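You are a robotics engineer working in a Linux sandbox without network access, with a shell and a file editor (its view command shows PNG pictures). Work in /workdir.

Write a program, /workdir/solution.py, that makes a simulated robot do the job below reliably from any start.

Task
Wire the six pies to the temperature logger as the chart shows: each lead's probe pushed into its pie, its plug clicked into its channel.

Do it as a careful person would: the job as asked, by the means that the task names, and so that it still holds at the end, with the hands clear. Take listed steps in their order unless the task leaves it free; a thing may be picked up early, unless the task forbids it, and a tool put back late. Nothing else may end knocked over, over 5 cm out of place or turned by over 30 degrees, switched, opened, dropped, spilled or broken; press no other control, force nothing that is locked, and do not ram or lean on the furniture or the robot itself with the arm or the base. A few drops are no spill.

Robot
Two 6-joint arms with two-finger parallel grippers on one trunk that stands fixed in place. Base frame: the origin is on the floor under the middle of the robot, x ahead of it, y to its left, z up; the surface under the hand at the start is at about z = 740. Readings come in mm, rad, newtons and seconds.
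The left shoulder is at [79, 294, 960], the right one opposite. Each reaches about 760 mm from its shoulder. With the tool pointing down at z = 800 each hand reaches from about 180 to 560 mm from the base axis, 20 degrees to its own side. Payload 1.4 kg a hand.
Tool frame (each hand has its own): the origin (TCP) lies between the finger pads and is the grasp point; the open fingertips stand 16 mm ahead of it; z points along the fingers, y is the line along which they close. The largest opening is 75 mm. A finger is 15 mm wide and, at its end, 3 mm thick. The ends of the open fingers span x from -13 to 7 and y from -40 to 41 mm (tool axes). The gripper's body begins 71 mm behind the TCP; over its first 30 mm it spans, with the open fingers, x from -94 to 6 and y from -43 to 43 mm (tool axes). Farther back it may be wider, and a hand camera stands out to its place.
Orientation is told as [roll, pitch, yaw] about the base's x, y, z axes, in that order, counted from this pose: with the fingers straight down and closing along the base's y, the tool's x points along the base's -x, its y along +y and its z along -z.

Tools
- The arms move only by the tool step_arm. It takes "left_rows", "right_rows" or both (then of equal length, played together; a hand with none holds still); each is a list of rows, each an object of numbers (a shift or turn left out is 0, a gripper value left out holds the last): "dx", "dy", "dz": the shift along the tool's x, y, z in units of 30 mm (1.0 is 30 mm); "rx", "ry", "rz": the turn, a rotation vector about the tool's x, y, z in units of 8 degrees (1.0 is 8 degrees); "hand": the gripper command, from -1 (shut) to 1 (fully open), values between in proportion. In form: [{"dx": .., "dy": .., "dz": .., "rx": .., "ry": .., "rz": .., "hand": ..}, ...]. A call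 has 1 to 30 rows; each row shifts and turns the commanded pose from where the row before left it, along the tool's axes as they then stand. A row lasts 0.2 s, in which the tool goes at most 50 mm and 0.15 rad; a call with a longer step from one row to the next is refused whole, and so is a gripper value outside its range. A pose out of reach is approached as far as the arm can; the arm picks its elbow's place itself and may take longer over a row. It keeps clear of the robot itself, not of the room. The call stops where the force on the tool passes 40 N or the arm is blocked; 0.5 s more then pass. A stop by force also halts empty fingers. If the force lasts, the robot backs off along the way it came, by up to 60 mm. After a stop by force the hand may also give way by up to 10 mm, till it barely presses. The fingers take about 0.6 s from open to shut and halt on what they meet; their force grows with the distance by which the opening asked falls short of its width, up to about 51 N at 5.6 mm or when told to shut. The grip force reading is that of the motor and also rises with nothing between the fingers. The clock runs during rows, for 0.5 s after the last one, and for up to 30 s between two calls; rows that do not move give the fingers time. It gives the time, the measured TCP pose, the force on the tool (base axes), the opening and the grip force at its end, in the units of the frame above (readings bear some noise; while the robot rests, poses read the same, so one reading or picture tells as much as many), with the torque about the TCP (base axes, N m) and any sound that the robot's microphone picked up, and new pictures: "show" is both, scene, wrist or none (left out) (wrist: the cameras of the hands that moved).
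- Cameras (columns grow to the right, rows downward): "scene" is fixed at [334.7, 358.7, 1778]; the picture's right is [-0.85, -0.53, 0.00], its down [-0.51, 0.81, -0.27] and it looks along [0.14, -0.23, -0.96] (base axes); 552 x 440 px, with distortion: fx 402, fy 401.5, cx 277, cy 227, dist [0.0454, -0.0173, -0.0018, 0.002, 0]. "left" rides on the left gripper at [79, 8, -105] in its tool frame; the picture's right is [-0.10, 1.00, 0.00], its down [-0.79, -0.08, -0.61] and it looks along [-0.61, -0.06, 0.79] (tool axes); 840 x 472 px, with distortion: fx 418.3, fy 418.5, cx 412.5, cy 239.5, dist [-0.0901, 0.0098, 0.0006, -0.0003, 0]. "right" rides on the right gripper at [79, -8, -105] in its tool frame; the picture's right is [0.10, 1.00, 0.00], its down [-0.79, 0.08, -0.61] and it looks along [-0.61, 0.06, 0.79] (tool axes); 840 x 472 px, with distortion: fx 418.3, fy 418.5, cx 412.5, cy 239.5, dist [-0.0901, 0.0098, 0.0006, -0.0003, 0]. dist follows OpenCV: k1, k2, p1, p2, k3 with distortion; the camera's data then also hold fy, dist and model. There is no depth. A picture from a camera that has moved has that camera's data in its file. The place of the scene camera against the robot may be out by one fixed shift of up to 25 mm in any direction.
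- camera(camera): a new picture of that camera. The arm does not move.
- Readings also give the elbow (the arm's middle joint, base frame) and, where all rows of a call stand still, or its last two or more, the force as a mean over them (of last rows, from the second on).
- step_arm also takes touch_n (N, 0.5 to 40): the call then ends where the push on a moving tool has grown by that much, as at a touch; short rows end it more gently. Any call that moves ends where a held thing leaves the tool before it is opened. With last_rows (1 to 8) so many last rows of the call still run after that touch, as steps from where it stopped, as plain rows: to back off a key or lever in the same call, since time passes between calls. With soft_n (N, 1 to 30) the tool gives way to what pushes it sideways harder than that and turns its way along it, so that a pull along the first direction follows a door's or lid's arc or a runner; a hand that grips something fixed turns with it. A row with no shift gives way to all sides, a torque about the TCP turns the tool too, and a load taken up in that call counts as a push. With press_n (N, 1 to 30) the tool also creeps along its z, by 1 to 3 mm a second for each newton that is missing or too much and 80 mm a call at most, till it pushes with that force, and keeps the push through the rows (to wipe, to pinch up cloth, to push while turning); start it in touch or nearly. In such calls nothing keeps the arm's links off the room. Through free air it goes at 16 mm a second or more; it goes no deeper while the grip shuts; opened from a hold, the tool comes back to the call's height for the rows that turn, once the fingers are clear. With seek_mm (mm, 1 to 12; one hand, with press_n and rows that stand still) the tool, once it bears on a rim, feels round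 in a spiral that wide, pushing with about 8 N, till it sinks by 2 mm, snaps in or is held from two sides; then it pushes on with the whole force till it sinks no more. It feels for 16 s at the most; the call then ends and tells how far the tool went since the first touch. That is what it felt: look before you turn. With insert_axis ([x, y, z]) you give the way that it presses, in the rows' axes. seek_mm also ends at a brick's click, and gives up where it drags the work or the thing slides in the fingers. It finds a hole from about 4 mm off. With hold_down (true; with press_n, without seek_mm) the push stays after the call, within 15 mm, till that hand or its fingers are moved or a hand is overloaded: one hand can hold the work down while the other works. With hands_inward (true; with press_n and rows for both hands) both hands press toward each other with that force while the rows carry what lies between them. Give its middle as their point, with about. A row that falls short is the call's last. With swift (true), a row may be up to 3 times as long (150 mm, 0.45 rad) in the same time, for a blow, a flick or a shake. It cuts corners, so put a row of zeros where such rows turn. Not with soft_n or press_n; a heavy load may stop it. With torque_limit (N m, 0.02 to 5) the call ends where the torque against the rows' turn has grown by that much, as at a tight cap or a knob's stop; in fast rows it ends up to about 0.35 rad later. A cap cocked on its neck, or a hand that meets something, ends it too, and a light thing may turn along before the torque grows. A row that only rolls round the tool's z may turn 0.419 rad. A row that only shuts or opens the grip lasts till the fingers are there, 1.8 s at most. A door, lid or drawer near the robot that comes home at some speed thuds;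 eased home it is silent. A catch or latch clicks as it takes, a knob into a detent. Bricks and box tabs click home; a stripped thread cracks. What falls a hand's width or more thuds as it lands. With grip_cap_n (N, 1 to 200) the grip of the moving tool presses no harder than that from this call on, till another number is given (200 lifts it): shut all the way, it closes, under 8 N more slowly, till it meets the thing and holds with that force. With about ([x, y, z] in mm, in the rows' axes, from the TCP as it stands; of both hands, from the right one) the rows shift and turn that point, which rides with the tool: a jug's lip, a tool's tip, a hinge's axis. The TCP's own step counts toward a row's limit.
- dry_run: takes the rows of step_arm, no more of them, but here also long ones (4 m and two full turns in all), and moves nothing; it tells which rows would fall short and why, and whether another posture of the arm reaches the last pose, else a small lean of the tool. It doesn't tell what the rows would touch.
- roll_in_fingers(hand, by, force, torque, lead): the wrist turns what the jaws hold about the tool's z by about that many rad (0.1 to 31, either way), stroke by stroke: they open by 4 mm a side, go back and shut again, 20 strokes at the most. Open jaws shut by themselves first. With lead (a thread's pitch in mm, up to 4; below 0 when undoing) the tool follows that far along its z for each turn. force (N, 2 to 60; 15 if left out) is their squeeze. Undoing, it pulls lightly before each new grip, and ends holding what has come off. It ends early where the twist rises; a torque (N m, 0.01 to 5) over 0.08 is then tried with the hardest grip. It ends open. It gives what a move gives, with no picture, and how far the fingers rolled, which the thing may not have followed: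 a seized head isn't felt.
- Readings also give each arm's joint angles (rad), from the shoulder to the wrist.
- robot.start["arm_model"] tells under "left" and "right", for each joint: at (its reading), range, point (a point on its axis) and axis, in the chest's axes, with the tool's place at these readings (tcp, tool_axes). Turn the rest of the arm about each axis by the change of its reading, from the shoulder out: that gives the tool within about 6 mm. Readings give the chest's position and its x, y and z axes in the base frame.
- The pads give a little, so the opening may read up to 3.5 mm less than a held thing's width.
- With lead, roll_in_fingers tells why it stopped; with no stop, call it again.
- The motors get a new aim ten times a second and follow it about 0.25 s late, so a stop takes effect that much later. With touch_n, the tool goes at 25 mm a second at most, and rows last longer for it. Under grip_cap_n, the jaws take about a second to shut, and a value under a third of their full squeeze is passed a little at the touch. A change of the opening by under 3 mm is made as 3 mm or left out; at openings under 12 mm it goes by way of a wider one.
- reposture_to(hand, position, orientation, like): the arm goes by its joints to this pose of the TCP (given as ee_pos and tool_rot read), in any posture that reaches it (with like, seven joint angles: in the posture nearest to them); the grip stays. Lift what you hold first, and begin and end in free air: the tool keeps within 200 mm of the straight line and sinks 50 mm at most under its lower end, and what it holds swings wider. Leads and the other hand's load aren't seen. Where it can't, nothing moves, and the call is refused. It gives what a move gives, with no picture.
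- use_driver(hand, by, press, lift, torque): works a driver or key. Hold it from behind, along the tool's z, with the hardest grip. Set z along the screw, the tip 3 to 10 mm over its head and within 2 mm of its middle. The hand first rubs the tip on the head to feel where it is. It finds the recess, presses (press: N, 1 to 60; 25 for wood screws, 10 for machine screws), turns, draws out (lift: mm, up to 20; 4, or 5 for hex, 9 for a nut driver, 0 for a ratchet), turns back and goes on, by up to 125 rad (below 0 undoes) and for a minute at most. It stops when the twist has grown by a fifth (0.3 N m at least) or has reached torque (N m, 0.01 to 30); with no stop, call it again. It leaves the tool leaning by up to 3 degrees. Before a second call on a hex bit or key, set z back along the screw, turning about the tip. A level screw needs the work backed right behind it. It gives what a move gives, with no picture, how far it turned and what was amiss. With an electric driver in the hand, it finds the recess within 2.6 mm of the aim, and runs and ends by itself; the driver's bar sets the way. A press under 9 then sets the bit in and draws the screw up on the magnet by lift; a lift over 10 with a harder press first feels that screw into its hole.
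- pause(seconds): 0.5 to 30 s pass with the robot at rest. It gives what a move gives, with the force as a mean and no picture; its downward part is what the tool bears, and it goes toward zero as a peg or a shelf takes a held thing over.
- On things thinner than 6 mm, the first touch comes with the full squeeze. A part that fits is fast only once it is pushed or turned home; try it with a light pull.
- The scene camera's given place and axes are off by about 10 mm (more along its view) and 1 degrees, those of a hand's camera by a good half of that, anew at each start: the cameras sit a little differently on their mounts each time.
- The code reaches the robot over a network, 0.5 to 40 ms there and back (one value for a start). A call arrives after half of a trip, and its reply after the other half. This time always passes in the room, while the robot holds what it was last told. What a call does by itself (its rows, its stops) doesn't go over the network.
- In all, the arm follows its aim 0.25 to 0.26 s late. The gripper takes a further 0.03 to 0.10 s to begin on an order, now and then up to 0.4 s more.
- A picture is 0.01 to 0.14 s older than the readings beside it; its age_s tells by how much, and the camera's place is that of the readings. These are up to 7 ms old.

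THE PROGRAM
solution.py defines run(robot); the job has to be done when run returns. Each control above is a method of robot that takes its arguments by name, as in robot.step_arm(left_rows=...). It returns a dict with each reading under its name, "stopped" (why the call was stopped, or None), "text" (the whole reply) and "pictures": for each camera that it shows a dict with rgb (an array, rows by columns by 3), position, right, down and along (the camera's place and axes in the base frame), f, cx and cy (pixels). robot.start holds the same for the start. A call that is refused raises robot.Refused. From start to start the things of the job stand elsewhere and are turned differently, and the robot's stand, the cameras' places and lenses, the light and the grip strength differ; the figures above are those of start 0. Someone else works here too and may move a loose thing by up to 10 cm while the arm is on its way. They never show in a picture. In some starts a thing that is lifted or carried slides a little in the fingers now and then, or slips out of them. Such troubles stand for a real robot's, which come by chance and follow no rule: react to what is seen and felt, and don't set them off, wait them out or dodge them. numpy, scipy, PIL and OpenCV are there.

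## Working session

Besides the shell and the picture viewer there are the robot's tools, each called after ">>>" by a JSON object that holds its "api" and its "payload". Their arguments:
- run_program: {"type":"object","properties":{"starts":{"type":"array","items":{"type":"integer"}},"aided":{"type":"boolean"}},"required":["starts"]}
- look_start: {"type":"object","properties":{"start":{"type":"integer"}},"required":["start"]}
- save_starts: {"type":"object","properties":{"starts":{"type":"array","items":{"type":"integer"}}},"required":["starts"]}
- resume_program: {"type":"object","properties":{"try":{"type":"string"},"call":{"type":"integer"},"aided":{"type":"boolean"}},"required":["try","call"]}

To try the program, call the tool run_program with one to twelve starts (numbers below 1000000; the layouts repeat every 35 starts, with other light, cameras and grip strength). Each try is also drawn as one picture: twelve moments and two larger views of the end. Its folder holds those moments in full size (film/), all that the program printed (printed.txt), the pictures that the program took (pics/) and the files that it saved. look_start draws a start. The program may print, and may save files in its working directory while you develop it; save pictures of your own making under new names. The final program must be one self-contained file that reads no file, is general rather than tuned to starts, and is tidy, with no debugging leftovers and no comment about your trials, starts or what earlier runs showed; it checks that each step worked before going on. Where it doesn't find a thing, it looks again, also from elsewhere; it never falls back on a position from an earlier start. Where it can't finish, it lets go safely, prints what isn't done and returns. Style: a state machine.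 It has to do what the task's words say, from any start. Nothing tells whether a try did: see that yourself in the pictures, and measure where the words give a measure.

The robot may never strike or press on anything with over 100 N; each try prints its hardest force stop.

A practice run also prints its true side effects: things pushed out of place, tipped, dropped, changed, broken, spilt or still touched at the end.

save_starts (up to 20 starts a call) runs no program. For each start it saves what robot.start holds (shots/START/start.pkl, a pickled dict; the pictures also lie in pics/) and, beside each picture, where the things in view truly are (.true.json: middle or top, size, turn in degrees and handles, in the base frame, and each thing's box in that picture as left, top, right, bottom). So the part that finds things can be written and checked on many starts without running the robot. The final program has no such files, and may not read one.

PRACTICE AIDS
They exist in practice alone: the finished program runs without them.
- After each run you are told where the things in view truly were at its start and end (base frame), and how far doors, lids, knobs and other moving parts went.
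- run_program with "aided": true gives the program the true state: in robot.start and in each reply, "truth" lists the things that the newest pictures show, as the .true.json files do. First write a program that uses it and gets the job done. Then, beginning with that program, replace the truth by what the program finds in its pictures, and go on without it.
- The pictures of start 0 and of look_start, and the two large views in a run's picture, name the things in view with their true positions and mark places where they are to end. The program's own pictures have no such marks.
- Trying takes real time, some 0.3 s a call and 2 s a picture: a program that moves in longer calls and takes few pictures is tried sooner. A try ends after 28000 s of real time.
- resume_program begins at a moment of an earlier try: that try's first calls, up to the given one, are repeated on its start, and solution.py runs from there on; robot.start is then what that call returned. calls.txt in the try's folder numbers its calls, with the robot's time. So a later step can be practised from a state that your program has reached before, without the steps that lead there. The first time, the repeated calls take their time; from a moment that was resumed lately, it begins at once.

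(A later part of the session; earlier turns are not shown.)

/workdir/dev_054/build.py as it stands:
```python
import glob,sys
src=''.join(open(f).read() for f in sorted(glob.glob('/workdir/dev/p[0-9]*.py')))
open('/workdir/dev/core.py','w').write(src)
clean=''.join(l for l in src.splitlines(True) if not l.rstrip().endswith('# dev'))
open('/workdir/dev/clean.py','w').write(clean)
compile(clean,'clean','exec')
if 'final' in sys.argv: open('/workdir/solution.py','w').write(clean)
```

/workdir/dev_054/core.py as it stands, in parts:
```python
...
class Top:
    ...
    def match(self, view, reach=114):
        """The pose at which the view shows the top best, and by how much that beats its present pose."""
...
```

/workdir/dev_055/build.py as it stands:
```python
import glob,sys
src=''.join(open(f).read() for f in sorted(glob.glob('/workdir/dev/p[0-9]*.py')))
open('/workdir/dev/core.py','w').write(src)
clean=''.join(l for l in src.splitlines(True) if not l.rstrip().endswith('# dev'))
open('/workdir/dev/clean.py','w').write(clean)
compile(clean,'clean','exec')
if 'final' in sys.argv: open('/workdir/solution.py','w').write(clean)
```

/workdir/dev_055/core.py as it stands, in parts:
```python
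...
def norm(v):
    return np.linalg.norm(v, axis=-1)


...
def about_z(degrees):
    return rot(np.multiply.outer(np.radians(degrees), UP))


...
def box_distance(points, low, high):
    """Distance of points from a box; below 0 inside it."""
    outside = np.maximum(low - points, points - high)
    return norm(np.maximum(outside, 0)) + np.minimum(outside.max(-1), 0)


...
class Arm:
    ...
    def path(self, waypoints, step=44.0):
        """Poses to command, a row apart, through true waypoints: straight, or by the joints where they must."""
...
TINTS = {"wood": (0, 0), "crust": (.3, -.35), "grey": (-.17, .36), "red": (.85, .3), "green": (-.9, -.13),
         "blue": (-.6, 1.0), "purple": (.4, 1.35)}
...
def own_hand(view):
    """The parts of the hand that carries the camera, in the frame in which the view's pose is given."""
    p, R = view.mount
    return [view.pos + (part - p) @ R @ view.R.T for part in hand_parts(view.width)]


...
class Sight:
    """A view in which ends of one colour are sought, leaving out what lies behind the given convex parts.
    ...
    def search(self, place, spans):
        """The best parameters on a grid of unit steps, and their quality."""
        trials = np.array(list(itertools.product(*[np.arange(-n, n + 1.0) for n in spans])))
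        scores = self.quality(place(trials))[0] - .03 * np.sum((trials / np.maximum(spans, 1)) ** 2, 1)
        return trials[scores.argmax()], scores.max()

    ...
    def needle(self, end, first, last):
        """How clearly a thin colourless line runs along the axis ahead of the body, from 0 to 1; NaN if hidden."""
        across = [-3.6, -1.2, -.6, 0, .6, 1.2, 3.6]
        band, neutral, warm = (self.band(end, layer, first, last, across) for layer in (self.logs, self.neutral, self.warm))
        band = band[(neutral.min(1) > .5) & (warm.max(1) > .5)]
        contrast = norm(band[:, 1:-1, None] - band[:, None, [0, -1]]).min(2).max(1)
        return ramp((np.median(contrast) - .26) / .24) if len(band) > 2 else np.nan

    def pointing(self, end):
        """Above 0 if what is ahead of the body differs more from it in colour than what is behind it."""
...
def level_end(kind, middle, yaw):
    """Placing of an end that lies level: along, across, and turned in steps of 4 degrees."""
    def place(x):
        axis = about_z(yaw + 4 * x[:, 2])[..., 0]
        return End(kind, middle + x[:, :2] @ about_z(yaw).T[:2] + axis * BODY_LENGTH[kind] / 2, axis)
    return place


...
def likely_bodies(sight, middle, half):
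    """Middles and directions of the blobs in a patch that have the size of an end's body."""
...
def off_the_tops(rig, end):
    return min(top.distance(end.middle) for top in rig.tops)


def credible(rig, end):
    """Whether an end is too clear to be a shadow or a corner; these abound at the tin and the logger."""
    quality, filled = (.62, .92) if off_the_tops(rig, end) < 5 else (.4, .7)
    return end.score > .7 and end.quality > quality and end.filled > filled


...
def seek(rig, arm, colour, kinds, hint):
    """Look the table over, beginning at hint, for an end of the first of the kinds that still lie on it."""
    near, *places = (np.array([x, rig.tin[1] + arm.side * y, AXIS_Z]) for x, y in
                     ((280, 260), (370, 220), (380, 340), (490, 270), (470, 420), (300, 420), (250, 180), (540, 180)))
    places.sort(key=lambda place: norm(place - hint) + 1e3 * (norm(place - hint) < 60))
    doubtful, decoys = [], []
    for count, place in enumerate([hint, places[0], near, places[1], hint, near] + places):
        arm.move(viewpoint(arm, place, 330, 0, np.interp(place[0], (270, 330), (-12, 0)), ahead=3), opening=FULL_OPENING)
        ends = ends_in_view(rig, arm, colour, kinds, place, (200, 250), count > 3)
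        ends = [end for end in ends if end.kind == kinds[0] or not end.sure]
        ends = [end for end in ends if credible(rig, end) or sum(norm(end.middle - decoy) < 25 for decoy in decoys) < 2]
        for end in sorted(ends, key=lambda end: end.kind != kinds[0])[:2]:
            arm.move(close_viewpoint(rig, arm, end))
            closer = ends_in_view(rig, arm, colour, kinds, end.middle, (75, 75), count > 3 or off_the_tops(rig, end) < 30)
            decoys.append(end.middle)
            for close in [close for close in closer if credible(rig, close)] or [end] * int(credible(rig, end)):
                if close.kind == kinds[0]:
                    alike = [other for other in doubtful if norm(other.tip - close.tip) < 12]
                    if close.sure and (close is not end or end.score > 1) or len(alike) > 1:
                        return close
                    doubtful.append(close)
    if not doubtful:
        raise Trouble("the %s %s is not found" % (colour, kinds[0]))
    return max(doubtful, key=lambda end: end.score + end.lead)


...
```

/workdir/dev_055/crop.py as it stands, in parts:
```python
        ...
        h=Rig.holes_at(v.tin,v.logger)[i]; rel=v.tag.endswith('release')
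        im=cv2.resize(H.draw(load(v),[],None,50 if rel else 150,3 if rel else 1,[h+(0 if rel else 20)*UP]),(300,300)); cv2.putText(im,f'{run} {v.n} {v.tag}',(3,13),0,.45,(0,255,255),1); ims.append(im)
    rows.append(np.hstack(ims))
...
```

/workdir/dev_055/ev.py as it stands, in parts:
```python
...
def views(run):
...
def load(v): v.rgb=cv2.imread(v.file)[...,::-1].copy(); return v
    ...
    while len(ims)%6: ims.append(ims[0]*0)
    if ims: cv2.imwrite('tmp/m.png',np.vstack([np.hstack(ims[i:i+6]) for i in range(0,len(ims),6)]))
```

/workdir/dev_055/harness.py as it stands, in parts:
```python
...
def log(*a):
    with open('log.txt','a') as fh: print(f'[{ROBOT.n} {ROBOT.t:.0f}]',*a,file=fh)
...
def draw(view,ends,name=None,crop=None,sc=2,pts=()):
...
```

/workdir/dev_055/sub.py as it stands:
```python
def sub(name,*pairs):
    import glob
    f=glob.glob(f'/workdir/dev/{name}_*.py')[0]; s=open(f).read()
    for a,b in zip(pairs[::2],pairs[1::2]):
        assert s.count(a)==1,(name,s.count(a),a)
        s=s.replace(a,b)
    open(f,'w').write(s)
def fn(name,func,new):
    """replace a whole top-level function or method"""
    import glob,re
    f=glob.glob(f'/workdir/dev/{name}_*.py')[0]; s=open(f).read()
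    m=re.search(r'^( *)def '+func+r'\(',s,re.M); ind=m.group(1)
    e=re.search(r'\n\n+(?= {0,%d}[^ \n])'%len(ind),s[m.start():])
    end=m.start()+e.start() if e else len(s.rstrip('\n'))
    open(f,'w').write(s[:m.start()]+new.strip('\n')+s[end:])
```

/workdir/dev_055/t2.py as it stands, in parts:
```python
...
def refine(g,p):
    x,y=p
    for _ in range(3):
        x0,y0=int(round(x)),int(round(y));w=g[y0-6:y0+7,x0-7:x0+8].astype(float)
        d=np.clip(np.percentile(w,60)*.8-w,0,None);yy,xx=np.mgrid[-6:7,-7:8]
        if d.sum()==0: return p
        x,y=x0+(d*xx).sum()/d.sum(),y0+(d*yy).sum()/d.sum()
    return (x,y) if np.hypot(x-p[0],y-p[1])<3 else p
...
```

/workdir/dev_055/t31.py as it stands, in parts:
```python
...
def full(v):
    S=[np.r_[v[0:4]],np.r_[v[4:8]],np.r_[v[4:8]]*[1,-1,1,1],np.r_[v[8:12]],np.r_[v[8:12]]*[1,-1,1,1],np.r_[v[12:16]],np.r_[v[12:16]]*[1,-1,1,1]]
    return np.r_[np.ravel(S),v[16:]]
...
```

```bash
cd /workdir; cat dev/p3_ends.py
```

```text
# ---------------------------------------------------------------- the leads' ends in pictures

# Logarithms of red/green and blue/green, less those of the table's wood.
TINTS = {"wood": (0, 0), "crust": (.3, -.35), "grey": (-.17, .36), "red": (.85, .3), "green": (-.9, -.13),
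         "blue": (-.6, 1.0), "purple": (.4, 1.35)}
BODY_RADIUS = 5.9
BODY_LENGTH = {"plug": 27.6, "probe": 33.6}
GRIP_TO_FRONT = {kind: length - 3.2 for kind, length in BODY_LENGTH.items()}
PIN_LENGTH = {"plug": 14.0, "probe": 32.0}
PIN_RADIUS = {"plug": 1.75, "probe": 1.5}
AXIS_Z = TABLE_Z + BODY_RADIUS           # height of the axis of an end that lies on the table


def wood_colour(rgb):
    pixels = rgb[::4, ::4].reshape(-1, 3) + 1.0
    red, blue = np.log(pixels[:, [0, 2]] / pixels[:, [1]]).T
    wood = (red > .05) & (red < .5) & (blue < -.3) & (blue > -.8) & (pixels[:, 1] > 45)
    return np.median(pixels[wood], 0) if wood.sum() > 500 else None


def against_wood(image, wood):
    """Logarithms of a picture's colours less those of the wood nearby, so that shade drops out."""
    ratio = np.log((image + 3) / np.float32(wood + 3))
    small = ratio[::4, ::4]
    weight = np.float32((norm(small[..., [0, 2]] - small[..., [1]]) < .17) & (small[..., 1] > -1.5))[..., None]
    sums = cv2.GaussianBlur(np.dstack([small * weight, weight]), (0, 0), 3.5)
    return ratio - cv2.resize(sums[..., :3] / (sums[..., 3:] + .01), image.shape[1::-1])


def ramp(x):
    return np.clip(x + .5, 0, 1)


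def hand_parts(width):
    """Corners of the convex parts of a gripper in its tool frame: both fingers and the body."""
    finger = np.array([[6, 0, 16], [6, 3.5, 16], [-4, 0, 16], [-4, 3.5, 16], [6, 0, -75], [6, 31, -55],
                       [6, 31, -75], [-80, 0, -58], [-70, 34, -50], [-60, 34, -75]]) + [0, width / 2, 0]
    return [finger, finger * [1, -1, 1], box_corners((-94, -60, -100), (0, 60, -57))]


def in_tool_frame(view):
    """The view with its camera's pose given in the frame of the hand that carries it."""
    view = copy.copy(view)
    view.pos, view.R = view.mount
    return view


def own_hand(view):
    """The parts of the hand that carries the camera, in the frame in which the view's pose is given."""
    p, R = view.mount
    return [view.pos + (part - p) @ R @ view.R.T for part in hand_parts(view.width)]


class End:
    """A probe or plug: the middle of its body's front face, and the direction in which its pin points."""

    seeming = 0.0        # if it is held: how far from its place it seems to be in the hand's pictures
    pitchedness = 0.0    # if it lies with its rear up: by how much that fits its picture better than lying level

    def __init__(self, kind, front, axis):
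        self.kind, self.front, self.axis = kind, front, axis

    def along(self, distance):
        return self.front + np.multiply.outer(distance, self.axis)

    @property
    def tip(self):
        return self.along(PIN_LENGTH[self.kind])

    @property
    def middle(self):
        return self.along(-BODY_LENGTH[self.kind] / 2)

    @property
    def grip(self):
        return self.along(-GRIP_TO_FRONT[self.kind])

    @property
    def raised(self):
        """How much higher its middle is than when it lies level, if it rests on the table with its rear up."""
        sine, half = -self.axis[..., 2], BODY_LENGTH[self.kind] / 2
        cosine = np.sqrt(1 - sine ** 2)
        on_tip = (half + PIN_LENGTH[self.kind]) * sine + PIN_RADIUS[self.kind] * cosine
        return np.maximum(half * sine + BODY_RADIUS * cosine, on_tip) - BODY_RADIUS

    @property
    def lifted(self):
        """The same for the place where it is gripped."""
        return self.grip[2] - self.middle[2] + self.raised

    @property
    def hangs(self):
        return self.lifted > 15

    def carried(self, p, R):
        """This end, given in the frame (p, R), in the base frame."""
        return End(self.kind, p + turn(R, self.front), turn(R, self.axis))

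    def strip(self, view, along, across):
        """Points beside the axis, as a camera sees it."""
        points = self.along(along)
        return points + np.asarray(across)[..., None] * unit(np.cross(points - view.pos, self.axis))


def outline_of(kind):
    """Rows of: along, across, radius by which it bulges along, outward along and across, weight."""
    length, pin, r = BODY_LENGTH[kind], PIN_LENGTH[kind], BODY_RADIUS
    half = [(s, r, 0, 0, 1, 1) for s in np.linspace(2.5 - length, -2, 9)]
    half += [(0, t, np.sqrt((r - .3) ** 2 - t * t), 1, .2, 1.5) for t in (2.8, 3.5, 4.2)]
    half += [(-length, t, -np.sqrt((r - .3) ** 2 - t * t), -1, .2, 2.5) for t in (4.3, 4.8)]
    half += [(-length - s, 3.7 - .105 * s, 0, 0, 1, 1) for s in (4.5, 6.5, 8.5)]
    half += [(s, PIN_RADIUS[kind], 0, 0, 1, .7) for s in np.linspace(5, pin - 5, 5)] + [(pin - .3, .3, 0, 1, 0, .5)]
    return np.vstack([half, np.array(half) * [1, -1, 1, 1, -1, 1]])


OUTLINES = {kind: outline_of(kind) for kind in BODY_LENGTH}


class Sight:
    """A view in which ends of one colour are sought, leaving out what lies behind the given convex parts.

    An end is sought among those that place(x) gives for stacks of parameters x, scaled to about a mm.
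    Of its outline, only what lies less than `back` behind the front face is used."""

    def __init__(self, view, colour, hidden=(), back=50.0):
        self.view, self.back = view, back
        self.pale = colour == "white"        # its shaded end face is as dim as the table, so only its side shows
        self.image = cv2.GaussianBlur(view.rgb.astype(np.float32), (0, 0), .7)
        self.logs = np.log(self.image + 15) @ np.float32(2 * np.eye(3) - 1 / 3)     # tints count double
        ratio = against_wood(self.image, view.wood)
        tint, brightness = ratio[..., [0, 2]] - ratio[..., [1]], ratio.mean(-1)
        distance = {name: norm(tint - np.float32(centre)) for name, centre in TINTS.items()}

        def share(*names):
            nearest = lambda inside: np.min([d for name, d in distance.items() if (name in names) == inside], 0)
            return ramp((nearest(False) - nearest(True)) / .3)

        self.neutral, self.warm = share("grey", "wood", "crust"), share("wood", "crust")
        if colour == "white":
            self.own = share("grey") * ramp((brightness - .1) / .2)
        elif colour == "black":
            sheen = 2.6 * np.clip(tint[..., 1] - tint[..., 0], 0, .52) ** 2
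            self.own = share("grey", "wood") * ramp((sheen - .72 - brightness) / .2)
        else:
            self.own = share(colour)
        self.bare = self.warm * ramp((brightness + .65) / .25) * ramp((.4 - brightness) / .2)
        self.ratio = ratio  # dev
        self.shown = 1 - np.float32(silhouette(view, hidden))
        self.layers = np.dstack([self.logs, self.own])

    def table(self, kind):
        return OUTLINES[kind][OUTLINES[kind][:, 0] > -self.back]

    def outline(self, end):
        """Points of the outline of a stack of ends, their outward directions, and their weights where in view."""
        along, across, bulge, out_along, out_across, weight = self.table(end.kind).T[..., None]
        axis = end.axis[:, None]
        points = end.front[:, None] + along * axis
        rays = unit(points - self.view.pos)
        sideways = np.cross(rays, axis)
        if self.pale:
            bulge = np.where(np.sum(rays * axis, -1, keepdims=True) < 0, -np.abs(bulge), bulge)
        sine = np.clip(norm(sideways), .35, 1)[..., None]
        points = points + (bulge * np.sqrt(1 - sine ** 2) * axis + across * sideways) / sine
        shown, seen = self.view.sample(points, self.shown)
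        return points, (out_along * axis + out_across * sideways) / sine, weight[:, 0] * shown * seen

    def quality(self, end):
        """How well the picture shows the outlines of a stack of ends, from 0 to 1, and the share of them in view."""
        points, outward, weight = self.outline(end)
        table = self.table(end.kind)
        inner, outer = (self.view.sample(points + sign * outward, self.layers)[0] for sign in (-1, 1))
        body, side = table[:, 0] < 0, np.int32(table[:, 1] > 0)
        votes = weight[:, None] * (body & (side == [[0], [1]])) + 1e-6
        paint = (votes @ inner / votes.sum(-1, keepdims=True))[:, side]
        unlike = lambda a, b: 1 - 1 / (1 + np.sum((a - b)[..., :3] ** 2, -1) / .12)
        edge = unlike(inner, outer)
        painted = np.maximum(unlike(outer, paint) - unlike(inner, paint), inner[..., 3] - outer[..., 3])
        value = np.where(table[:, 0] <= 0, (edge + painted) * (.3 + .2 * inner[..., 3]), edge)
        seen = weight.sum(1) / table[:, 5].sum()
        return np.sum(value * weight, 1) / table[:, 5].sum() / (.7 * seen + .3), seen

    def search(self, place, spans):
        """The best parameters on a grid of unit steps, and their quality."""
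        trials = np.array(list(itertools.product(*[np.arange(-n, n + 1.0) for n in spans])))
        scores = self.quality(place(trials))[0] - .03 * np.sum((trials / np.maximum(spans, 1)) ** 2, 1)
        return trials[scores.argmax()], scores.max()

    def refine(self, place, x, spread):
        """The end near place(x) whose outline lies on the picture's edges; spread is how far from 0 x may be."""
        for reach in (1.4, 1.0, .8):
            points, outward, weight = (part[0] for part in self.outline(place(x[None])))
            steps = np.linspace(-reach, reach, 15)
            profile = self.view.sample(points[:, None] + steps[:, None] * outward[:, None], self.image)[0]
            slope = norm(np.gradient(profile, steps, axis=1)) ** 4 + 1e-3
            edges = self.view.project(points + (slope @ steps / slope.sum(1))[:, None] * outward)
            normals = self.view.project(points + outward) - self.view.project(points)
            normals *= (np.sqrt(weight) * np.minimum(slope.max(1) ** .25 / 30, 1) / .15 / norm(normals) ** 2)[:, None]
            for _ in range(3):
                trials = x + .01 * np.eye(len(x) + 1, len(x), -1)
                r = np.sum((self.view.project(self.outline(place(trials))[0]) - edges) * normals, -1)
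                J, trust = (r[1:] - r[0]) / .01, 1 / (1 + r[0] ** 2 / 4)
                prior = 1 / np.square(spread)
                x = x - np.linalg.solve(J * trust @ J.T + np.diag(prior), J * trust @ r[0] + prior * x)
        stack = place(x[None])
        end = End(stack.kind, stack.front[0], stack.axis[0])
        end.quality, end.seen = (value[0] for value in self.quality(stack))
        end.eye = self.view.pos
        return end

    def band(self, end, layer, first, last, across):
        """A layer's values in rows across the axis, from first to last along it; rows out of view are left out."""
        points = end.strip(self.view, np.arange(first, last)[:, None], [across])
        shown, seen = self.view.sample(points, self.shown)
        seen = (seen & (shown > .5)).all(1)
        return self.view.sample(points, layer)[0][seen if seen.mean() > .5 else seen & False]

    def needle(self, end, first, last):
        """How clearly a thin colourless line runs along the axis ahead of the body, from 0 to 1; NaN if hidden."""
        across = [-3.6, -1.2, -.6, 0, .6, 1.2, 3.6]
        band, neutral, warm = (self.band(end, layer, first, last, across) for layer in (self.logs, self.neutral, self.warm))
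        band = band[(neutral.min(1) > .5) & (warm.max(1) > .5)]
        contrast = norm(band[:, 1:-1, None] - band[:, None, [0, -1]]).min(2).max(1)
        return ramp((np.median(contrast) - .26) / .24) if len(band) > 2 else np.nan

    def pointing(self, end):
        """Above 0 if what is ahead of the body differs more from it in colour than what is behind it."""
        length = BODY_LENGTH[end.kind]
        bands = [self.band(end, self.logs, first, first + 7, [-1, 0, 1]) for first in (5, -length / 2 - 3, -length - 11)]
        if min(map(len, bands)) == 0:
            return np.nan
        ahead, body, behind = (np.median(band.max(1), 0) for band in bands)
        return np.tanh(norm(ahead - body) - norm(behind - body))


def level_end(kind, middle, yaw):
    """Placing of an end that lies level: along, across, and turned in steps of 4 degrees."""
    def place(x):
        axis = about_z(yaw + 4 * x[:, 2])[..., 0]
        return End(kind, middle + x[:, :2] @ about_z(yaw).T[:2] + axis * BODY_LENGTH[kind] / 2, axis)
    return place


def pitched_end(kind, middle, yaw, eye, pitch):
    """Placing as in level_end, but with the rear held up by a pitch and steps of 6 degrees, on the same line of sight."""
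    def place(x):
        level = level_end(kind, middle, yaw)(x)
        axis = (about_z(heading(level.axis)) @ about_y(np.maximum(pitch + 6 * x[:, 3], 0)))[..., 0]
        toward = eye - level.middle
        centre = level.middle + toward * (End(kind, level.front, axis).raised / toward[:, 2])[:, None]
        return End(kind, centre + axis * BODY_LENGTH[kind] / 2, axis)
    return place


def likely_bodies(sight, middle, half):
    """Middles and directions of the blobs in a patch that have the size of an end's body."""
    grid = plane_grid(middle[0] - half[0], middle[0] + half[0], middle[1] - half[1], middle[1] + half[1], AXIS_Z, 1.5)
    own, seen = sight.view.sample(grid, sight.own * sight.shown)
    offsets = 1.5 * np.stack(np.mgrid[-13:14, -13:14], -1)
    yaws, responses = np.arange(0, 180, 12), []
    for yaw in yaws:
        along, across = np.moveaxis(offsets @ about_z(yaw)[:2, :2], -1, 0)
        strips = [(np.abs(along) < 17) & (np.abs(across - at) < width) for at, width in ((0, 5), (-10, 2), (10, 2))]
        inner, *sides = (cv2.filter2D(own * seen, -1, strip / strip.sum()) for strip in strips)
        responses.append(inner - .45 * np.sum(sides, 0))
    best = np.max(responses, 0)
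    for _ in range(6):
        peak = np.unravel_index(best.argmax(), best.shape)
        if best[peak] < .4:
            return
        yaw = yaws[np.argmax([response[peak] for response in responses])]
        yield grid[peak], yaw
        best[np.all(np.abs((grid - grid[peak]) @ about_z(yaw)) < [34, 9, 1], -1)] = 0


def end_at(sight, kinds, pitched, middle, yaw):
    """The end that best explains a blob, with its score and whether its kind and direction are sure; or None."""
    fits = []
    for kind, flip in itertools.product(kinds, (0, 180)):
        place = pitched_end(kind, middle, yaw + flip, sight.view.pos, 24) if pitched else level_end(kind, middle, yaw + flip)
        spans = (9, 3, 5, 4) if pitched else (9, 3, 3)
        end = sight.refine(place, sight.search(place, spans)[0], np.full(len(spans), 9.0))
        signs = np.array([sight.needle(end, 5, 11), sight.pointing(end), sight.needle(end, 17, 30) - .5])
        end.score = end.quality + np.nan_to_num(signs) @ [.1, .25, .3 if kind == "probe" else -.3]
        end.told = np.isfinite(signs[1:1 + len(kinds)]).all()
        fits.append(end)
    end, second = sorted(fits, key=lambda end: -end.score)[:2]
    across = sight.band(end, sight.own, 3 - BODY_LENGTH[end.kind], -2, [-10, -4, -2, 0, 2, 4, 10])
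    across = across.mean(0) if len(across) else np.zeros(7)
    end.filled = np.sort(across[1:6])[2] - .35 * across[[0, 6]].sum()
    end.lead = end.score - second.score
    end.sure = end.lead > (.08 if end.told else .25) and end.seen > .7 and end.quality > .45
    return end if end.score > .5 and end.quality > .33 and end.filled > .5 else None


def lying_ends(sight, kinds, middle, half, pitched=False):
    """The ends that lie in a patch, level or perhaps pitched, the clearest first."""
    ends = filter(None, (end_at(sight, kinds, pitched, *blob) for blob in likely_bodies(sight, middle, half)))
    ends = sorted(ends, key=lambda end: -end.score)
    return [end for k, end in enumerate(ends) if all(norm(end.middle - other.middle) > 11 for other in ends[:k])]


def standing_end(view, colour, kind, front, spans):
    """An upright end, sought within spans above or below a place and to its side."""
    sight, sideways = Sight(view, colour, own_hand(view)), unit(np.cross(front - view.pos, UP))
    place = lambda x: End(kind, front + x @ [UP, sideways], np.tile(-UP, (len(x), 1)))
    return sight.refine(place, sight.search(place, spans)[0], np.full(2, 20.0))


def near_held(held):
    """Placing near a held end, in the tool frame: along it, across it, toward a finger, swung and skewed."""
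    sideways = np.array([0.0, 1, 0])
    across = unit(np.cross(sideways, held.axis))

    def place(x):
        axis = unit(about_y(2 * x[:, 3]) @ held.axis + .04 * x[:, 4:] * sideways)
        return End(held.kind, held.grip + x[:, :3] @ [held.axis, across, sideways] + GRIP_TO_FRONT[held.kind] * axis, axis)
    return place
```

```bash
cd /workdir; cat dev/pic.py dev/ev.py dev/near.py; cat > dev/t77.py <<'E'
import sys; sys.path.insert(0,'dev')
from ev import *
ims=[]
for run,n,pt in (('055_start601',702,(455,437,746)),('055_start601',712,(470,229,746)),('055_start623',792,(318,203,748)),('055_start627',855,(435,282,746))):
    v=[v for v in views(run) if v.n==n][0]
    im=cv2.resize(H.draw(load(v),[],None,70,3,[np.array(pt,float)]),(420,420)); cv2.putText(im,f'{run} {v.n} {v.tag}',(3,13),0,.45,(0,255,255),1); ims.append(im)
cv2.imwrite('tmp/m.png',np.hstack(ims))
E
python3 dev/t77.py
```

```text
# python3 dev/pic.py cols scale run:n run:n ...   (nearest view at or after call n)
import sys; sys.path.insert(0,'dev')
from ev import *
cols,sc=int(sys.argv[1]),float(sys.argv[2]); ims=[]; V={}
for a in sys.argv[3:]:
    run,ns=a.split(':'); run=run.replace('_','_start')
    V.setdefault(run,views(run))
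    for n in ns.split(','):
        v=next(v for v in V[run] if v.n>=int(n)); im=cv2.resize(H.draw(load(v),[],None,None,1),None,fx=sc,fy=sc,interpolation=cv2.INTER_AREA)
        cv2.putText(im,f'{run[9:]} {v.n} {v.tag}',(3,13),0,.45,(0,255,255),1); ims.append(im)
while len(ims)%cols: ims.append(ims[0]*0)
cv2.imwrite('tmp/m.png',np.vstack([np.hstack(ims[i:i+cols]) for i in range(0,len(ims),cols)]))
import sys,time,pickle,glob,json; sys.path.insert(0,'dev')
from core import *
import harness as H
np.set_printoptions(precision=1,suppress=True,linewidth=200)
def views(run):
    out=[]; fh=open(f'runs/{run}/views.pkl','rb')
    files={f:np.array(json.load(open(f))['position']) for f in glob.glob(f'runs/{run}/pics/*t.json')}
    used=set()
    while 1:
        try: v=pickle.load(fh)
        except EOFError: break
        c=[f for f in sorted(files) if f.endswith(v.arm+'.json') and f not in used and norm(files[f]-v.read_pose[0])<.2]
        if not c: continue
        used.add(c[0]); v.file=c[0][:-4]+'png'; out.append(v)
    return out
def load(v): v.rgb=cv2.imread(v.file)[...,::-1].copy(); return v
def truths(vs):
    T={}
    for v in vs:
        for t in v.truth or []:
            if t['name'].endswith(('plug','probe')):
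                c,k=t['name'].split(); ax=-about_z(t['yaw']+90)[:,0]
                if ax[0]>0: ax=-ax
                T.setdefault((c,k),End(k,np.array(t['centre'])+ax*(11 if k=='plug' else 6),ax))
    return T
class FakeRig(Rig):
    def __init__(s,v): s.tin,s.logger=v.tin,v.logger
def one(run):
    vs=views(run); T=truths(vs); rows=[]
    for v in vs:
        if v.tag not in('over','close','hover') and not(run.startswith('012') and v.n in(65,67,69,71)and v.tin is not None and v.width>20): continue
        load(v); furn=[placed(box_corners(lo,hi),pose,0) for pose,lo,hi in FakeRig(v).boxes()[:3]]
        for c in COL[v.arm]:
            if (c,'plug') not in T or (c,'probe') not in T: continue
            s=Sight(v,c,furn+own_hand(v)); mid=(T[c,'plug'].middle+T[c,'probe'].middle)/2
            es=lying_ends(s,('plug','probe'),(380,mid[1]),(210,220))
            for k in('plug','probe'):
                t=T[c,k]; pts=t.along(np.linspace(-45,PIN_LENGTH[k]+8,9))[None]+np.array([[[0,14,0]],[[0,-14,0]]])
                sh,se=v.sample(pts,s.shown); vis=(sh*se).mean()
                near=[e for e in es if norm(e.middle-t.middle)<27 and all(norm(e.middle-t.middle)<=norm(e.middle-T[c,j].middle)+14 for j in('plug','probe'))]
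                e=min(near,key=lambda e:(e.kind!=k,-e.score)) if near else None
                if e is not None: e.used=True
                st='miss' if e is None else 'ok' if e.kind==k and e.axis@t.axis>.9 else 'flip' if e.kind==k else 'kind'
                rows.append((run,v.n,v.tag,c,k,st,vis,e,v))
            for e in es:
                if not hasattr(e,'used'): rows.append((run,v.n,v.tag,c,e.kind,'false',1,e,v))
    return rows
COL={'left':('green','blue','red'),'right':('black','white')}
if __name__=='__main__':
    from multiprocessing import Pool
    if len(sys.argv)>1: COL={'left':(),'right':('black','white')}
    rows=sum(Pool(2).map(one,[r.split('/')[-1] for r in sorted(glob.glob('runs/013*'))+['runs/012_start0']]),[])
    from collections import Counter
    for c in('green','blue','red','black','white'):
        r=[x for x in rows if x[3]==c and x[6]>.95]
        if r: print(c,dict(Counter((x[5],bool(x[7] and x[7].sure)) for x in r)),'ok score pct',np.percentile([x[7].score for x in r if x[5]=='ok'],[0,5,50]).round(2).tolist(),'q',np.percentile([x[7].quality for x in r if x[5]=='ok'],[0,5,50]).round(2).tolist())
    bad=[x for x in rows if x[5]!='ok' and (x[6]>.95 and x[5]=='miss' or x[7] and x[7].sure)]
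    ims=[]
    for x in bad[:36]:
        e=x[7] or truths(views(x[0]))[x[3],x[4]]
        im=H.draw(x[8],[e],None,55,2); cv2.putText(im,f'{x[0][-1]}.{x[1]} {x[3]} {x[4]} {x[5]}',(2,14),0,.5,(255,255,255),1)
        if x[7]: cv2.putText(im,f's{e.score:.2f} q{e.quality:.2f} f{e.filled:.2f} l{e.lead:.2f}',(2,212),0,.42,(255,255,255),1)
        ims.append(im)
    print(len(bad))
    while len(ims)%6: ims.append(ims[0]*0)
    if ims: cv2.imwrite('tmp/m.png',np.vstack([np.hstack(ims[i:i+6]) for i in range(0,len(ims),6)]))
# crops of the pictures of a run that look closely at a point: near.py RUN x y z [maxdist]
import sys,glob,json,cv2,numpy as np; sys.path.insert(0,'dev')
from core import *
run=sys.argv[1]; P=np.array(list(map(float,sys.argv[2:5]))); D=float(sys.argv[5]) if len(sys.argv)>5 else 190
ims=[]
for f in sorted(glob.glob(f'runs/{run}/pics/*t.json')):
    j=json.load(open(f))
    if norm(np.array(j['position'])-P)>D: continue
    j['rgb']=cv2.imread(f[:-4]+'png'); v=View(j); uv=v.project(P)
    if not v.inside(uv): continue
    im=cv2.copyMakeBorder(j['rgb'],95,95,95,95,0); x,y=uv.astype(int); im=cv2.resize(im[y:y+190,x:x+190],None,fx=1.6,fy=1.6,interpolation=cv2.INTER_CUBIC)
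    im=(255*(im/255.)**.7).astype(np.uint8)[::-1,::-1].copy(); cv2.putText(im,f.split('/')[-1][:-5],(2,14),0,.5,(0,255,255),1); ims.append(im)
print(len(ims)); ims=ims[-15:]
while len(ims)%5: ims.append(ims[0]*0)
cv2.imwrite('tmp/m.png',np.vstack([np.hstack(ims[i:i+5]) for i in range(0,len(ims),5)]))
```

View /workdir/tmp/m.png

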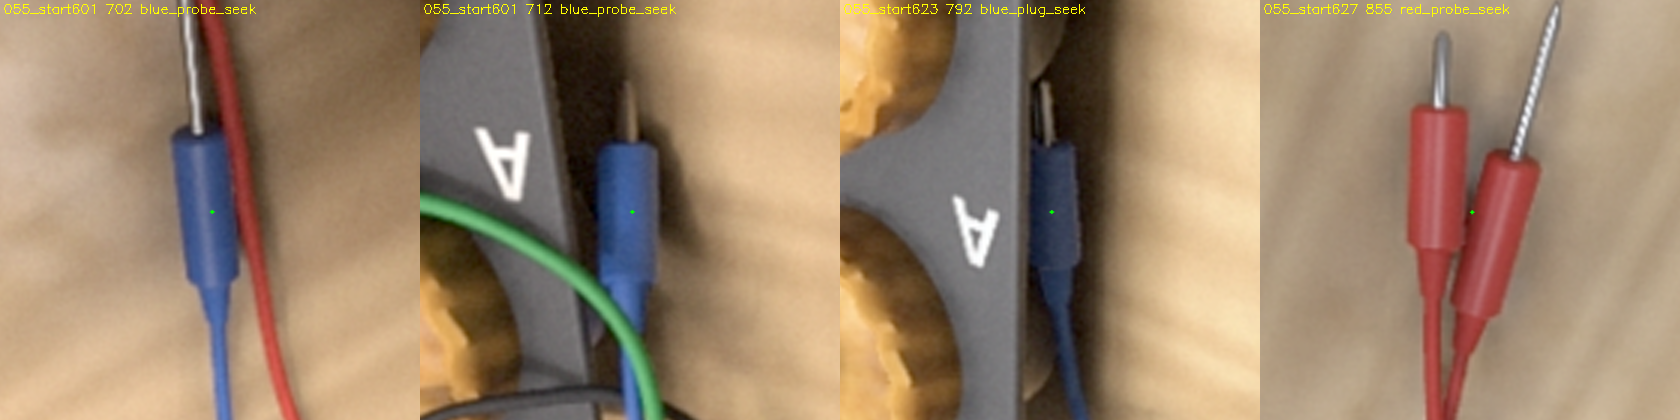

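```bash
cd /workdir; cat > dev/t78.py <<'E'
import sys; sys.path.insert(0,'dev')
from ev import *
vs=views('055_start601'); ims=[]
for n in (702,708,714,734):
    v=load([v for v in vs if v.n==n][0]); s=Sight(v,'blue',own_hand(v))
    mid,yaw=next(likely_bodies(s,np.array([455,437,746.]),(40,40)))
    print(n,v.pos,mid,yaw)
    for kind in('probe','plug'):
        place=level_end(kind,mid,yaw)
        e=s.refine(place,s.search(place,(9,3,3))[0],np.full(3,9.))
        print(kind,e.middle,f'q{e.quality:.2f}',s.needle(e,5,11),s.pointing(e),s.needle(e,17,30))
        if n in(702,714): ims.append(cv2.resize(H.draw(v,[e],None,70,3),(420,420)))
cv2.imwrite('tmp/m.png',np.hstack(ims))
E
python3 dev/t78.py
```

```text
702 [366.  503.6 995.6] [454.  436.  745.9] 144
probe [453.1 436.9 745.9] q0.70 1.0 0.5661826 nan
plug [454.2 436.3 745.9] q0.85 1.0 0.48953983 1.0
708 [364.6 502.8 998.9] [455.5 437.5 745.9] 144
probe [454.9 438.3 745.9] q0.70 1.0 0.49524102 nan
plug [455.7 437.9 745.9] q0.81 1.0 0.45818073 nan
714 [373.5 508.  995.4] [457.  437.5 745.9] 144
probe [454.7 439.2 745.9] q0.71 1.0 0.4634445 nan
plug [456.1 438.4 745.9] q0.83 1.0 0.42572123 nan
734 [ 383.7  293.6 1031.4] [452.5 437.5 745.9] 144
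probe [452.3 437.5 745.9] q0.90 nan 0.58958274 nan
plug [449.9 439.4 745.9] q0.72 nan 0.56766456 nan
```

View /workdir/tmp/m.png

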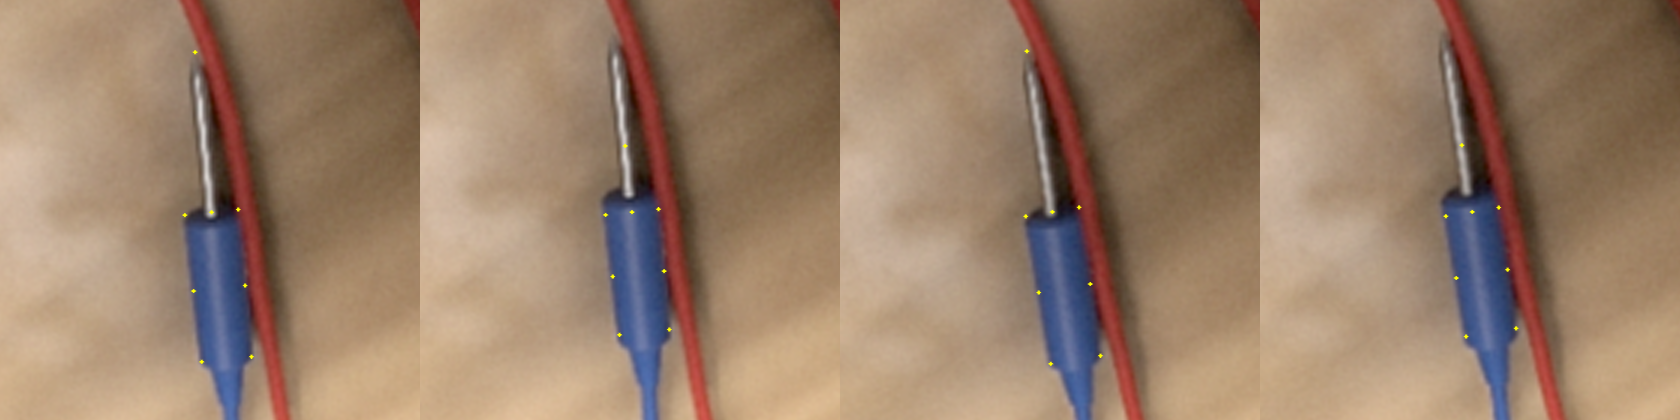

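```bash
cd /workdir; cat > dev/t79.py <<'E'
import sys,re,pickle,glob,numpy as np; sys.path.insert(0,'/workdir/dev')
from core import *
rows=[]
for d in sorted(sum((glob.glob(f'runs/{r}_*') for r in sys.argv[1:]),[])):
    try: fh=open(d+'/views.pkl','rb')
    except OSError: continue
    V={};T={}
    while 1:
        try: v=pickle.load(fh)
        except EOFError: break
        for t in v.truth or []: T[t['name']]=t
        v.T=dict(T); V[v.n]=v
    for l in open(d+'/log.txt'):
        m=re.match(r'\[(\d+) \d+\] ends (\w+)',l)
        if not m or int(m[1]) not in V: continue
        v=V[int(m[1])];c=m[2]
        if c=='purple' or c+' plug' not in v.T: continue
        for k,p,h,q,s,le,f,sure in re.findall(r'\| (\w+) \[([^\]]*)\] (-?\d+) q([\d.]+) s([\d.]+) l([\d.]+) f([\d.]+) (\w+)',l):
            p=np.array(p.split(),float)
            off=min(box_distance(((p-np.r_[po[:2],0])@about_z(po[2]))[:2],np.array(lo),np.array(hi)) for po,lo,hi in((v.tin,(-87,-128),(87,128)),(v.logger,(-30,-123),(60,123))))
            ax=-about_z(float(h))[:,0]
            ds={j:norm((p+ax*(3 if j=='plug' else 11)-v.T[c+' '+j]['centre'])[:2]) if v.T[c+' '+j]['centre'][2]<790 else 99 for j in('plug','probe')}
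            true=min(ds.values())<30
            rows.append((d[5:],v.n,c,k,true,off,float(q),float(s),float(f),sure=='True',min(ds.values())))
cred=lambda r:r[7]>.7 and (r[6]>.62 and r[8]>.92 if r[5]<5 else r[6]>.4 and r[8]>.7)
print(len(rows),'true',sum(r[4] for r in rows))
print('false credible:')
for r in rows:
    if not r[4] and cred(r): print('  ',r[:4],'off %.0f q%.2f s%.2f f%.2f %s d%.0f'%r[5:])
print('not credible, s>.7 q>.5:')
for r in sorted(rows,key=lambda r:(r[4],r[2] in('black','white'),r[5]<5)):
    if not cred(r) and r[7]>.7 and r[6]>.5: print('  ',*r[:5],'off %.0f q%.2f s%.2f f%.2f %s d%.0f'%r[5:])
E
python3 dev/t79.py 050 051 052 054 055 | cut -c1-120 | head -120; grep -n -A14 "^def viewpoint" dev/p4_survey.py
```

```text
1031 true 978
false credible:
   ('054_start557', 73, 'black', 'probe') off 55 q0.74 s1.03 f1.00 False d30
   ('055_start614', 71, 'black', 'probe') off 58 q0.47 s0.72 f1.00 False d34
   ('055_start623', 860, 'red', 'probe') off 265 q0.77 s1.17 f1.00 True d31
   ('055_start627', 71, 'black', 'probe') off 55 q0.76 s1.12 f1.00 True d31
not credible, s>.7 q>.5:
   055_start599 763 blue plug True off 160 q0.61 s0.78 f0.62 False d11
   055_start627 841 red plug True off 109 q0.78 s1.10 f0.66 True d20
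   055_start627 843 red probe True off 104 q0.82 s1.20 f0.65 True d11
   055_start627 845 red probe True off 104 q0.80 s0.80 f0.65 False d12
   055_start627 845 red plug True off 112 q0.72 s0.72 f0.65 False d22
   055_start627 851 red plug True off 108 q0.87 s1.22 f0.69 True d20
   055_start627 851 red probe True off 101 q0.74 s1.18 f0.65 True d8
   055_start627 853 red probe True off 104 q0.79 s1.21 f0.65 True d12
   055_start627 855 red probe True off 105 q0.83 s1.21 f0.65 True d13
   055_start627 857 red plug True off 110 q0.80 s1.13 f0.67 True d21
   055_start627 863 red plug True off 110 q0.85 s1.19 f0.70 True d20
   055_start627 863 red probe True off 102 q0.60 s1.05 f0.65 True d10
   055_start627 873 red probe True off 104 q0.70 s1.08 f0.66 True d12
   055_start627 879 red plug True off 110 q0.51 s0.74 f0.66 True d17
   055_start627 894 red plug True off 107 q0.83 s1.18 f0.65 True d18
   055_start627 896 red probe True off 103 q0.79 s0.79 f0.65 False d11
   055_start627 902 red probe True off 103 q0.81 s1.22 f0.65 True d11
   055_start627 904 red plug True off 109 q0.87 s1.22 f0.69 True d19
   055_start627 904 red probe True off 102 q0.74 s1.18 f0.65 True d10
   055_start627 906 red probe True off 106 q0.79 s1.19 f0.65 True d13
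   055_start627 908 red plug True off 108 q0.79 s1.11 f0.66 True d19
   055_start627 910 red probe True off 104 q0.76 s1.15 f0.65 True d12
   055_start627 912 red plug True off 90 q0.57 s0.79 f0.70 True d8
   055_start627 918 red plug True off 109 q0.86 s1.20 f0.70 True d20
   055_start627 943 red plug True off 108 q0.81 s1.13 f0.66 True d18
   055_start627 945 red probe True off 102 q0.80 s1.19 f0.65 True d10
   055_start601 720 blue probe True off -3 q0.57 s0.97 f1.00 False d19
   055_start601 773 blue probe True off -3 q0.53 s0.94 f1.00 False d19
   055_start601 791 blue probe True off -2 q0.62 s1.06 f0.98 True d20
   055_start623 792 blue plug True off -12 q0.61 s0.78 f1.00 True d22
25:def viewpoint(arm, target, distance, yaw, tilt, ahead=0.0, outward=0.0):
26-    """A pose near the one whose camera sees target from this far, some degrees above its fingertips.
27-
28-    The hand may also lean outward, to its own side of the robot."""
29-    R = rot([-arm.side * np.radians(outward), 0, 0]) @ leaning(yaw, tilt)
30-    camera = arm.mount[0]
31-    sight = about_y(ahead) @ unit(FINGERTIP * [1, 0, 1] - camera)
32-    p = target - R @ (camera + distance * sight)
33-    radial = heading(target - arm.base)
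34-    easy = arm.base * [1, 1, 0] + about_z(radial) @ [340, 0, min(p[2], 930)]
35-    return nearest_in_reach(arm, p, R, (easy, leaning(radial, max(tilt, 15))))
36-
37-
38-def measure_hands(rig):
39-    """Find where each camera sits by its fingertips, seen against the table at several openings."""
```

```bash
cd /workdir; cat > tmp/e.py <<'E'
import sys; sys.path.insert(0,'/workdir/dev')
from sub import *
fn('p5','credible','''def credible(rig, colour, end):
    """Whether an end is too clear to be a shadow or a corner; black and white ones abound at the tin and the logger."""
    quality, filled = (.5 if colour in TINTS else .62, .92) if off_the_tops(rig, end) < 5 else (.4, .6)
    return end.score > .7 and end.quality > quality and end.filled > max(filled, 1.2 - end.quality)
''')
sub('p5','''        ends = [end for end in ends if credible(rig, end) or sum(norm(end.middle - decoy) < 25 for decoy in decoys) < 2]
''','''        ends = [end for end in ends if clear(end) or sum(norm(end.middle - decoy) < 25 for decoy in decoys) < 2]
''','''    doubtful, decoys = [], []
''','''    doubtful, decoys, clear = [], [], lambda end: credible(rig, colour, end)
''','''            for close in [close for close in closer if credible(rig, close)] or [end] * int(credible(rig, end)):
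''','''            settled = any(clear(close) and close.sure and norm(close.middle - end.middle) < 25 for close in closer)
            for close in filter(clear, closer if settled else closer + [end]):
''')
E
python3 tmp/e.py; python3 dev/build.py; cat tmp/stub_resume.py; cat dev/harness.py; ls runs/055_start606/ck | grep blue_probe
```

```text
import sys,os,glob,re; sys.path.insert(0,'/workdir/dev')
from core import *
import harness as H
RUN,TAG='040','*_seek'
H.STOP=lambda job: job.state in ('hover',) or sum(t.failures for t in job.tasks)>=F0+2
def run(robot):
    global F0
    st=re.search(r'start(\d+)',os.getcwd())[1]
    best=min(glob.glob(f'/workdir/runs/{RUN}_start{st}/ck/{TAG}.pkl'),key=lambda f:abs(H.pickle.load(open(f,'rb')).rig.robot.t-robot.start['t']))
    job=H.load(best.split('runs/')[1],robot); F0=sum(t.failures for t in job.tasks)
    for top in job.rig.tops: top.pushed=getattr(top,'pushed',0.)
    job.run()
# development only: logging proxy + checkpoints
import pickle, time, glob, os, json
import numpy as np
np.set_printoptions(precision=1,suppress=True,linewidth=200)
class Proxy:
    def __init__(s,robot):
        s.__dict__['r']=robot; s.start=robot.start; s.Refused=robot.Refused; s.n=0; s.t=robot.start['t']; s.last=robot.start; s.truth={}; s.npic=0
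        s.note(robot.start)
    def note(s,o):
        for t in o.get('truth',[]): s.truth[t['name']]=t
    def __getstate__(s): return dict(n=s.n,t=s.t,truth=s.truth,npic=s.npic)
    def __setstate__(s,d): s.__dict__.update(d)
    def __getattr__(s,name):
        if name.startswith('_') or name=='r': raise AttributeError(name)
        def f(**k):
            o=getattr(s.r,name)(**k); s.n+=1; s.note(o)
            if 't' in o: s.t=o['t']; s.last=o
            with open('trace.txt','a') as fh:
                extra=[l for l in o['text'].split('\n') if not l.startswith(('left_','right_','chest','t:'))]
                kk={a:(len(b) if a.endswith('rows') else b) for a,b in k.items()}
                hs=[h for h in('left','right') if h+'_rows' in k and h+'_ee_pos' in o]
                print(s.n,s.t,name,kk,*[f"{o[h+'_ee_pos']} F{o[h+'_force']} w{o[h+'_width']} g{o[h+'_gripper_force']}" for h in hs],*extra if name!='camera' else [],file=fh)
            return o
        return f
ROBOT=None
def log(*a):
    with open('log.txt','a') as fh: print(f'[{ROBOT.n} {ROBOT.t:.0f}]',*a,file=fh)
def wrap(robot):
    global ROBOT; ROBOT=Proxy(robot); return ROBOT
def save(obj,tag):
    os.makedirs('ck',exist_ok=True)
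    for a in getattr(obj,'rig',obj).arms:
        for v in a.sightings: v.rgb=np.zeros((1,1,3),np.uint8)
    pickle.dump(obj,open(f'ck/{ROBOT.n}_{tag}.pkl','wb')); log('checkpoint',tag)
def load(path,robot):
    global ROBOT
    obj=pickle.load(open(glob.glob('/workdir/runs/'+path)[0],'rb'))
    p=obj.robot if hasattr(obj,'robot') else obj.rig.robot
    p.__dict__['r']=robot; p.start=robot.start; p.Refused=robot.Refused; p.last=robot.start; ROBOT=p
    return obj
def draw(view,ends,name=None,crop=None,sc=2,pts=()):
    import cv2, core
    im=(255*(view.rgb[...,::-1]/255.)**.7).astype(np.uint8)
    im=cv2.resize(im,None,fx=sc,fy=sc,interpolation=cv2.INTER_CUBIC)
    P=lambda p:tuple(np.round((view.project(p)+.5)*sc*8-4).astype(int).tolist())
    for e,col in zip(ends,[(0,255,255),(255,0,255),(255,255,0),(0,0,255)]*3):
        L=core.BODY_LENGTH[e.kind]
        for s,t in [(0,5.5),(0,-5.5),(-L,5.5),(-L,-5.5),(-L/2,5.5),(-L/2,-5.5),(0,0),(core.PIN_LENGTH[e.kind],0)]:
            cv2.circle(im,P(e.strip(view,np.array(float(s)),np.array(float(t)))),12,col,-1,cv2.LINE_AA,3)
    for p in pts: cv2.circle(im,P(p),12,(0,255,0),-1,cv2.LINE_AA,3)
    if crop:
        c=(view.project(ends[0].front if len(ends) else pts[0])*sc).astype(int); h=crop*sc
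        im=cv2.copyMakeBorder(im,h,h,h,h,0); c=np.clip(c,0,np.array(view.rgb.shape[1::-1])*sc); im=im[c[1]:c[1]+2*h,c[0]:c[0]+2*h]
    if name: os.makedirs('dbg',exist_ok=True); cv2.imwrite(f'dbg/{ROBOT.n:04d}_{name}.png',im)
    return im

def seen(view):
    import copy
    v=copy.copy(view); del v.rgb; v.arm=view.arm.name; v.mount=view.arm.camera_mount; v.n=ROBOT.n; v.tag=TAG
    v.truth=ROBOT.last.get('truth'); v.tin,v.logger=view.arm.rig.tin,view.arm.rig.logger
    with open('views.pkl','ab') as fh: pickle.dump(v,fh)
TAG=''
def truth_end(colour,kind):
    t=ROBOT.truth.get(f'{colour} {kind}')
    return t and (t['centre'],t.get('yaw',0)+90,t.get('tilt'))

def record(name,item):
    with open(name+'.pkl','ab') as fh: pickle.dump((ROBOT.n,item),fh)
def records(path):
    with open(path,'rb') as fh:
        while True:
            try: yield pickle.load(fh)
            except EOFError: return
STOP=None
def state(job):
    global TAG
    t=job.task; TAG=f"{t.colour}_{t.kind}_{job.state}" if t and job.state!='choose' else job.state
    tr=t and ROBOT.truth.get(f'{t.colour} {t.kind}')
    log('STATE',TAG,f'cpu{time.process_time():.0f}',*((tr['centre'],tr.get('tilt')) if tr and job.state in('choose','approach','recover') else ()))
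    if job.state!='survey':
        os.makedirs('ck',exist_ok=True); pickle.dump(job,open(f'ck/{ROBOT.n}_{TAG}.pkl','wb'))
    if STOP and STOP(job): job.state='finish'

def upgrade(job):
    if isinstance(job.rig.standing,set): job.rig.standing={t.hole:t.colour for t in job.tasks if t.hole in job.rig.standing}
    for top in job.rig.tops:
        top.end_kind='probe' if top.name=='tin' else 'plug'
        if not hasattr(top,'pushes'): top.first_place,top.pushes=top.pose[:2].copy(),0
    return job
716_blue_probe_seek.pkl
720_blue_probe_approach.pkl
723_blue_probe_pick.pkl
737_blue_probe_lift.pkl
739_blue_probe_swing.pkl
755_blue_probe_hover.pkl
758_blue_probe_enter.pkl
779_blue_probe_push.pkl
800_blue_probe_release.pkl
```

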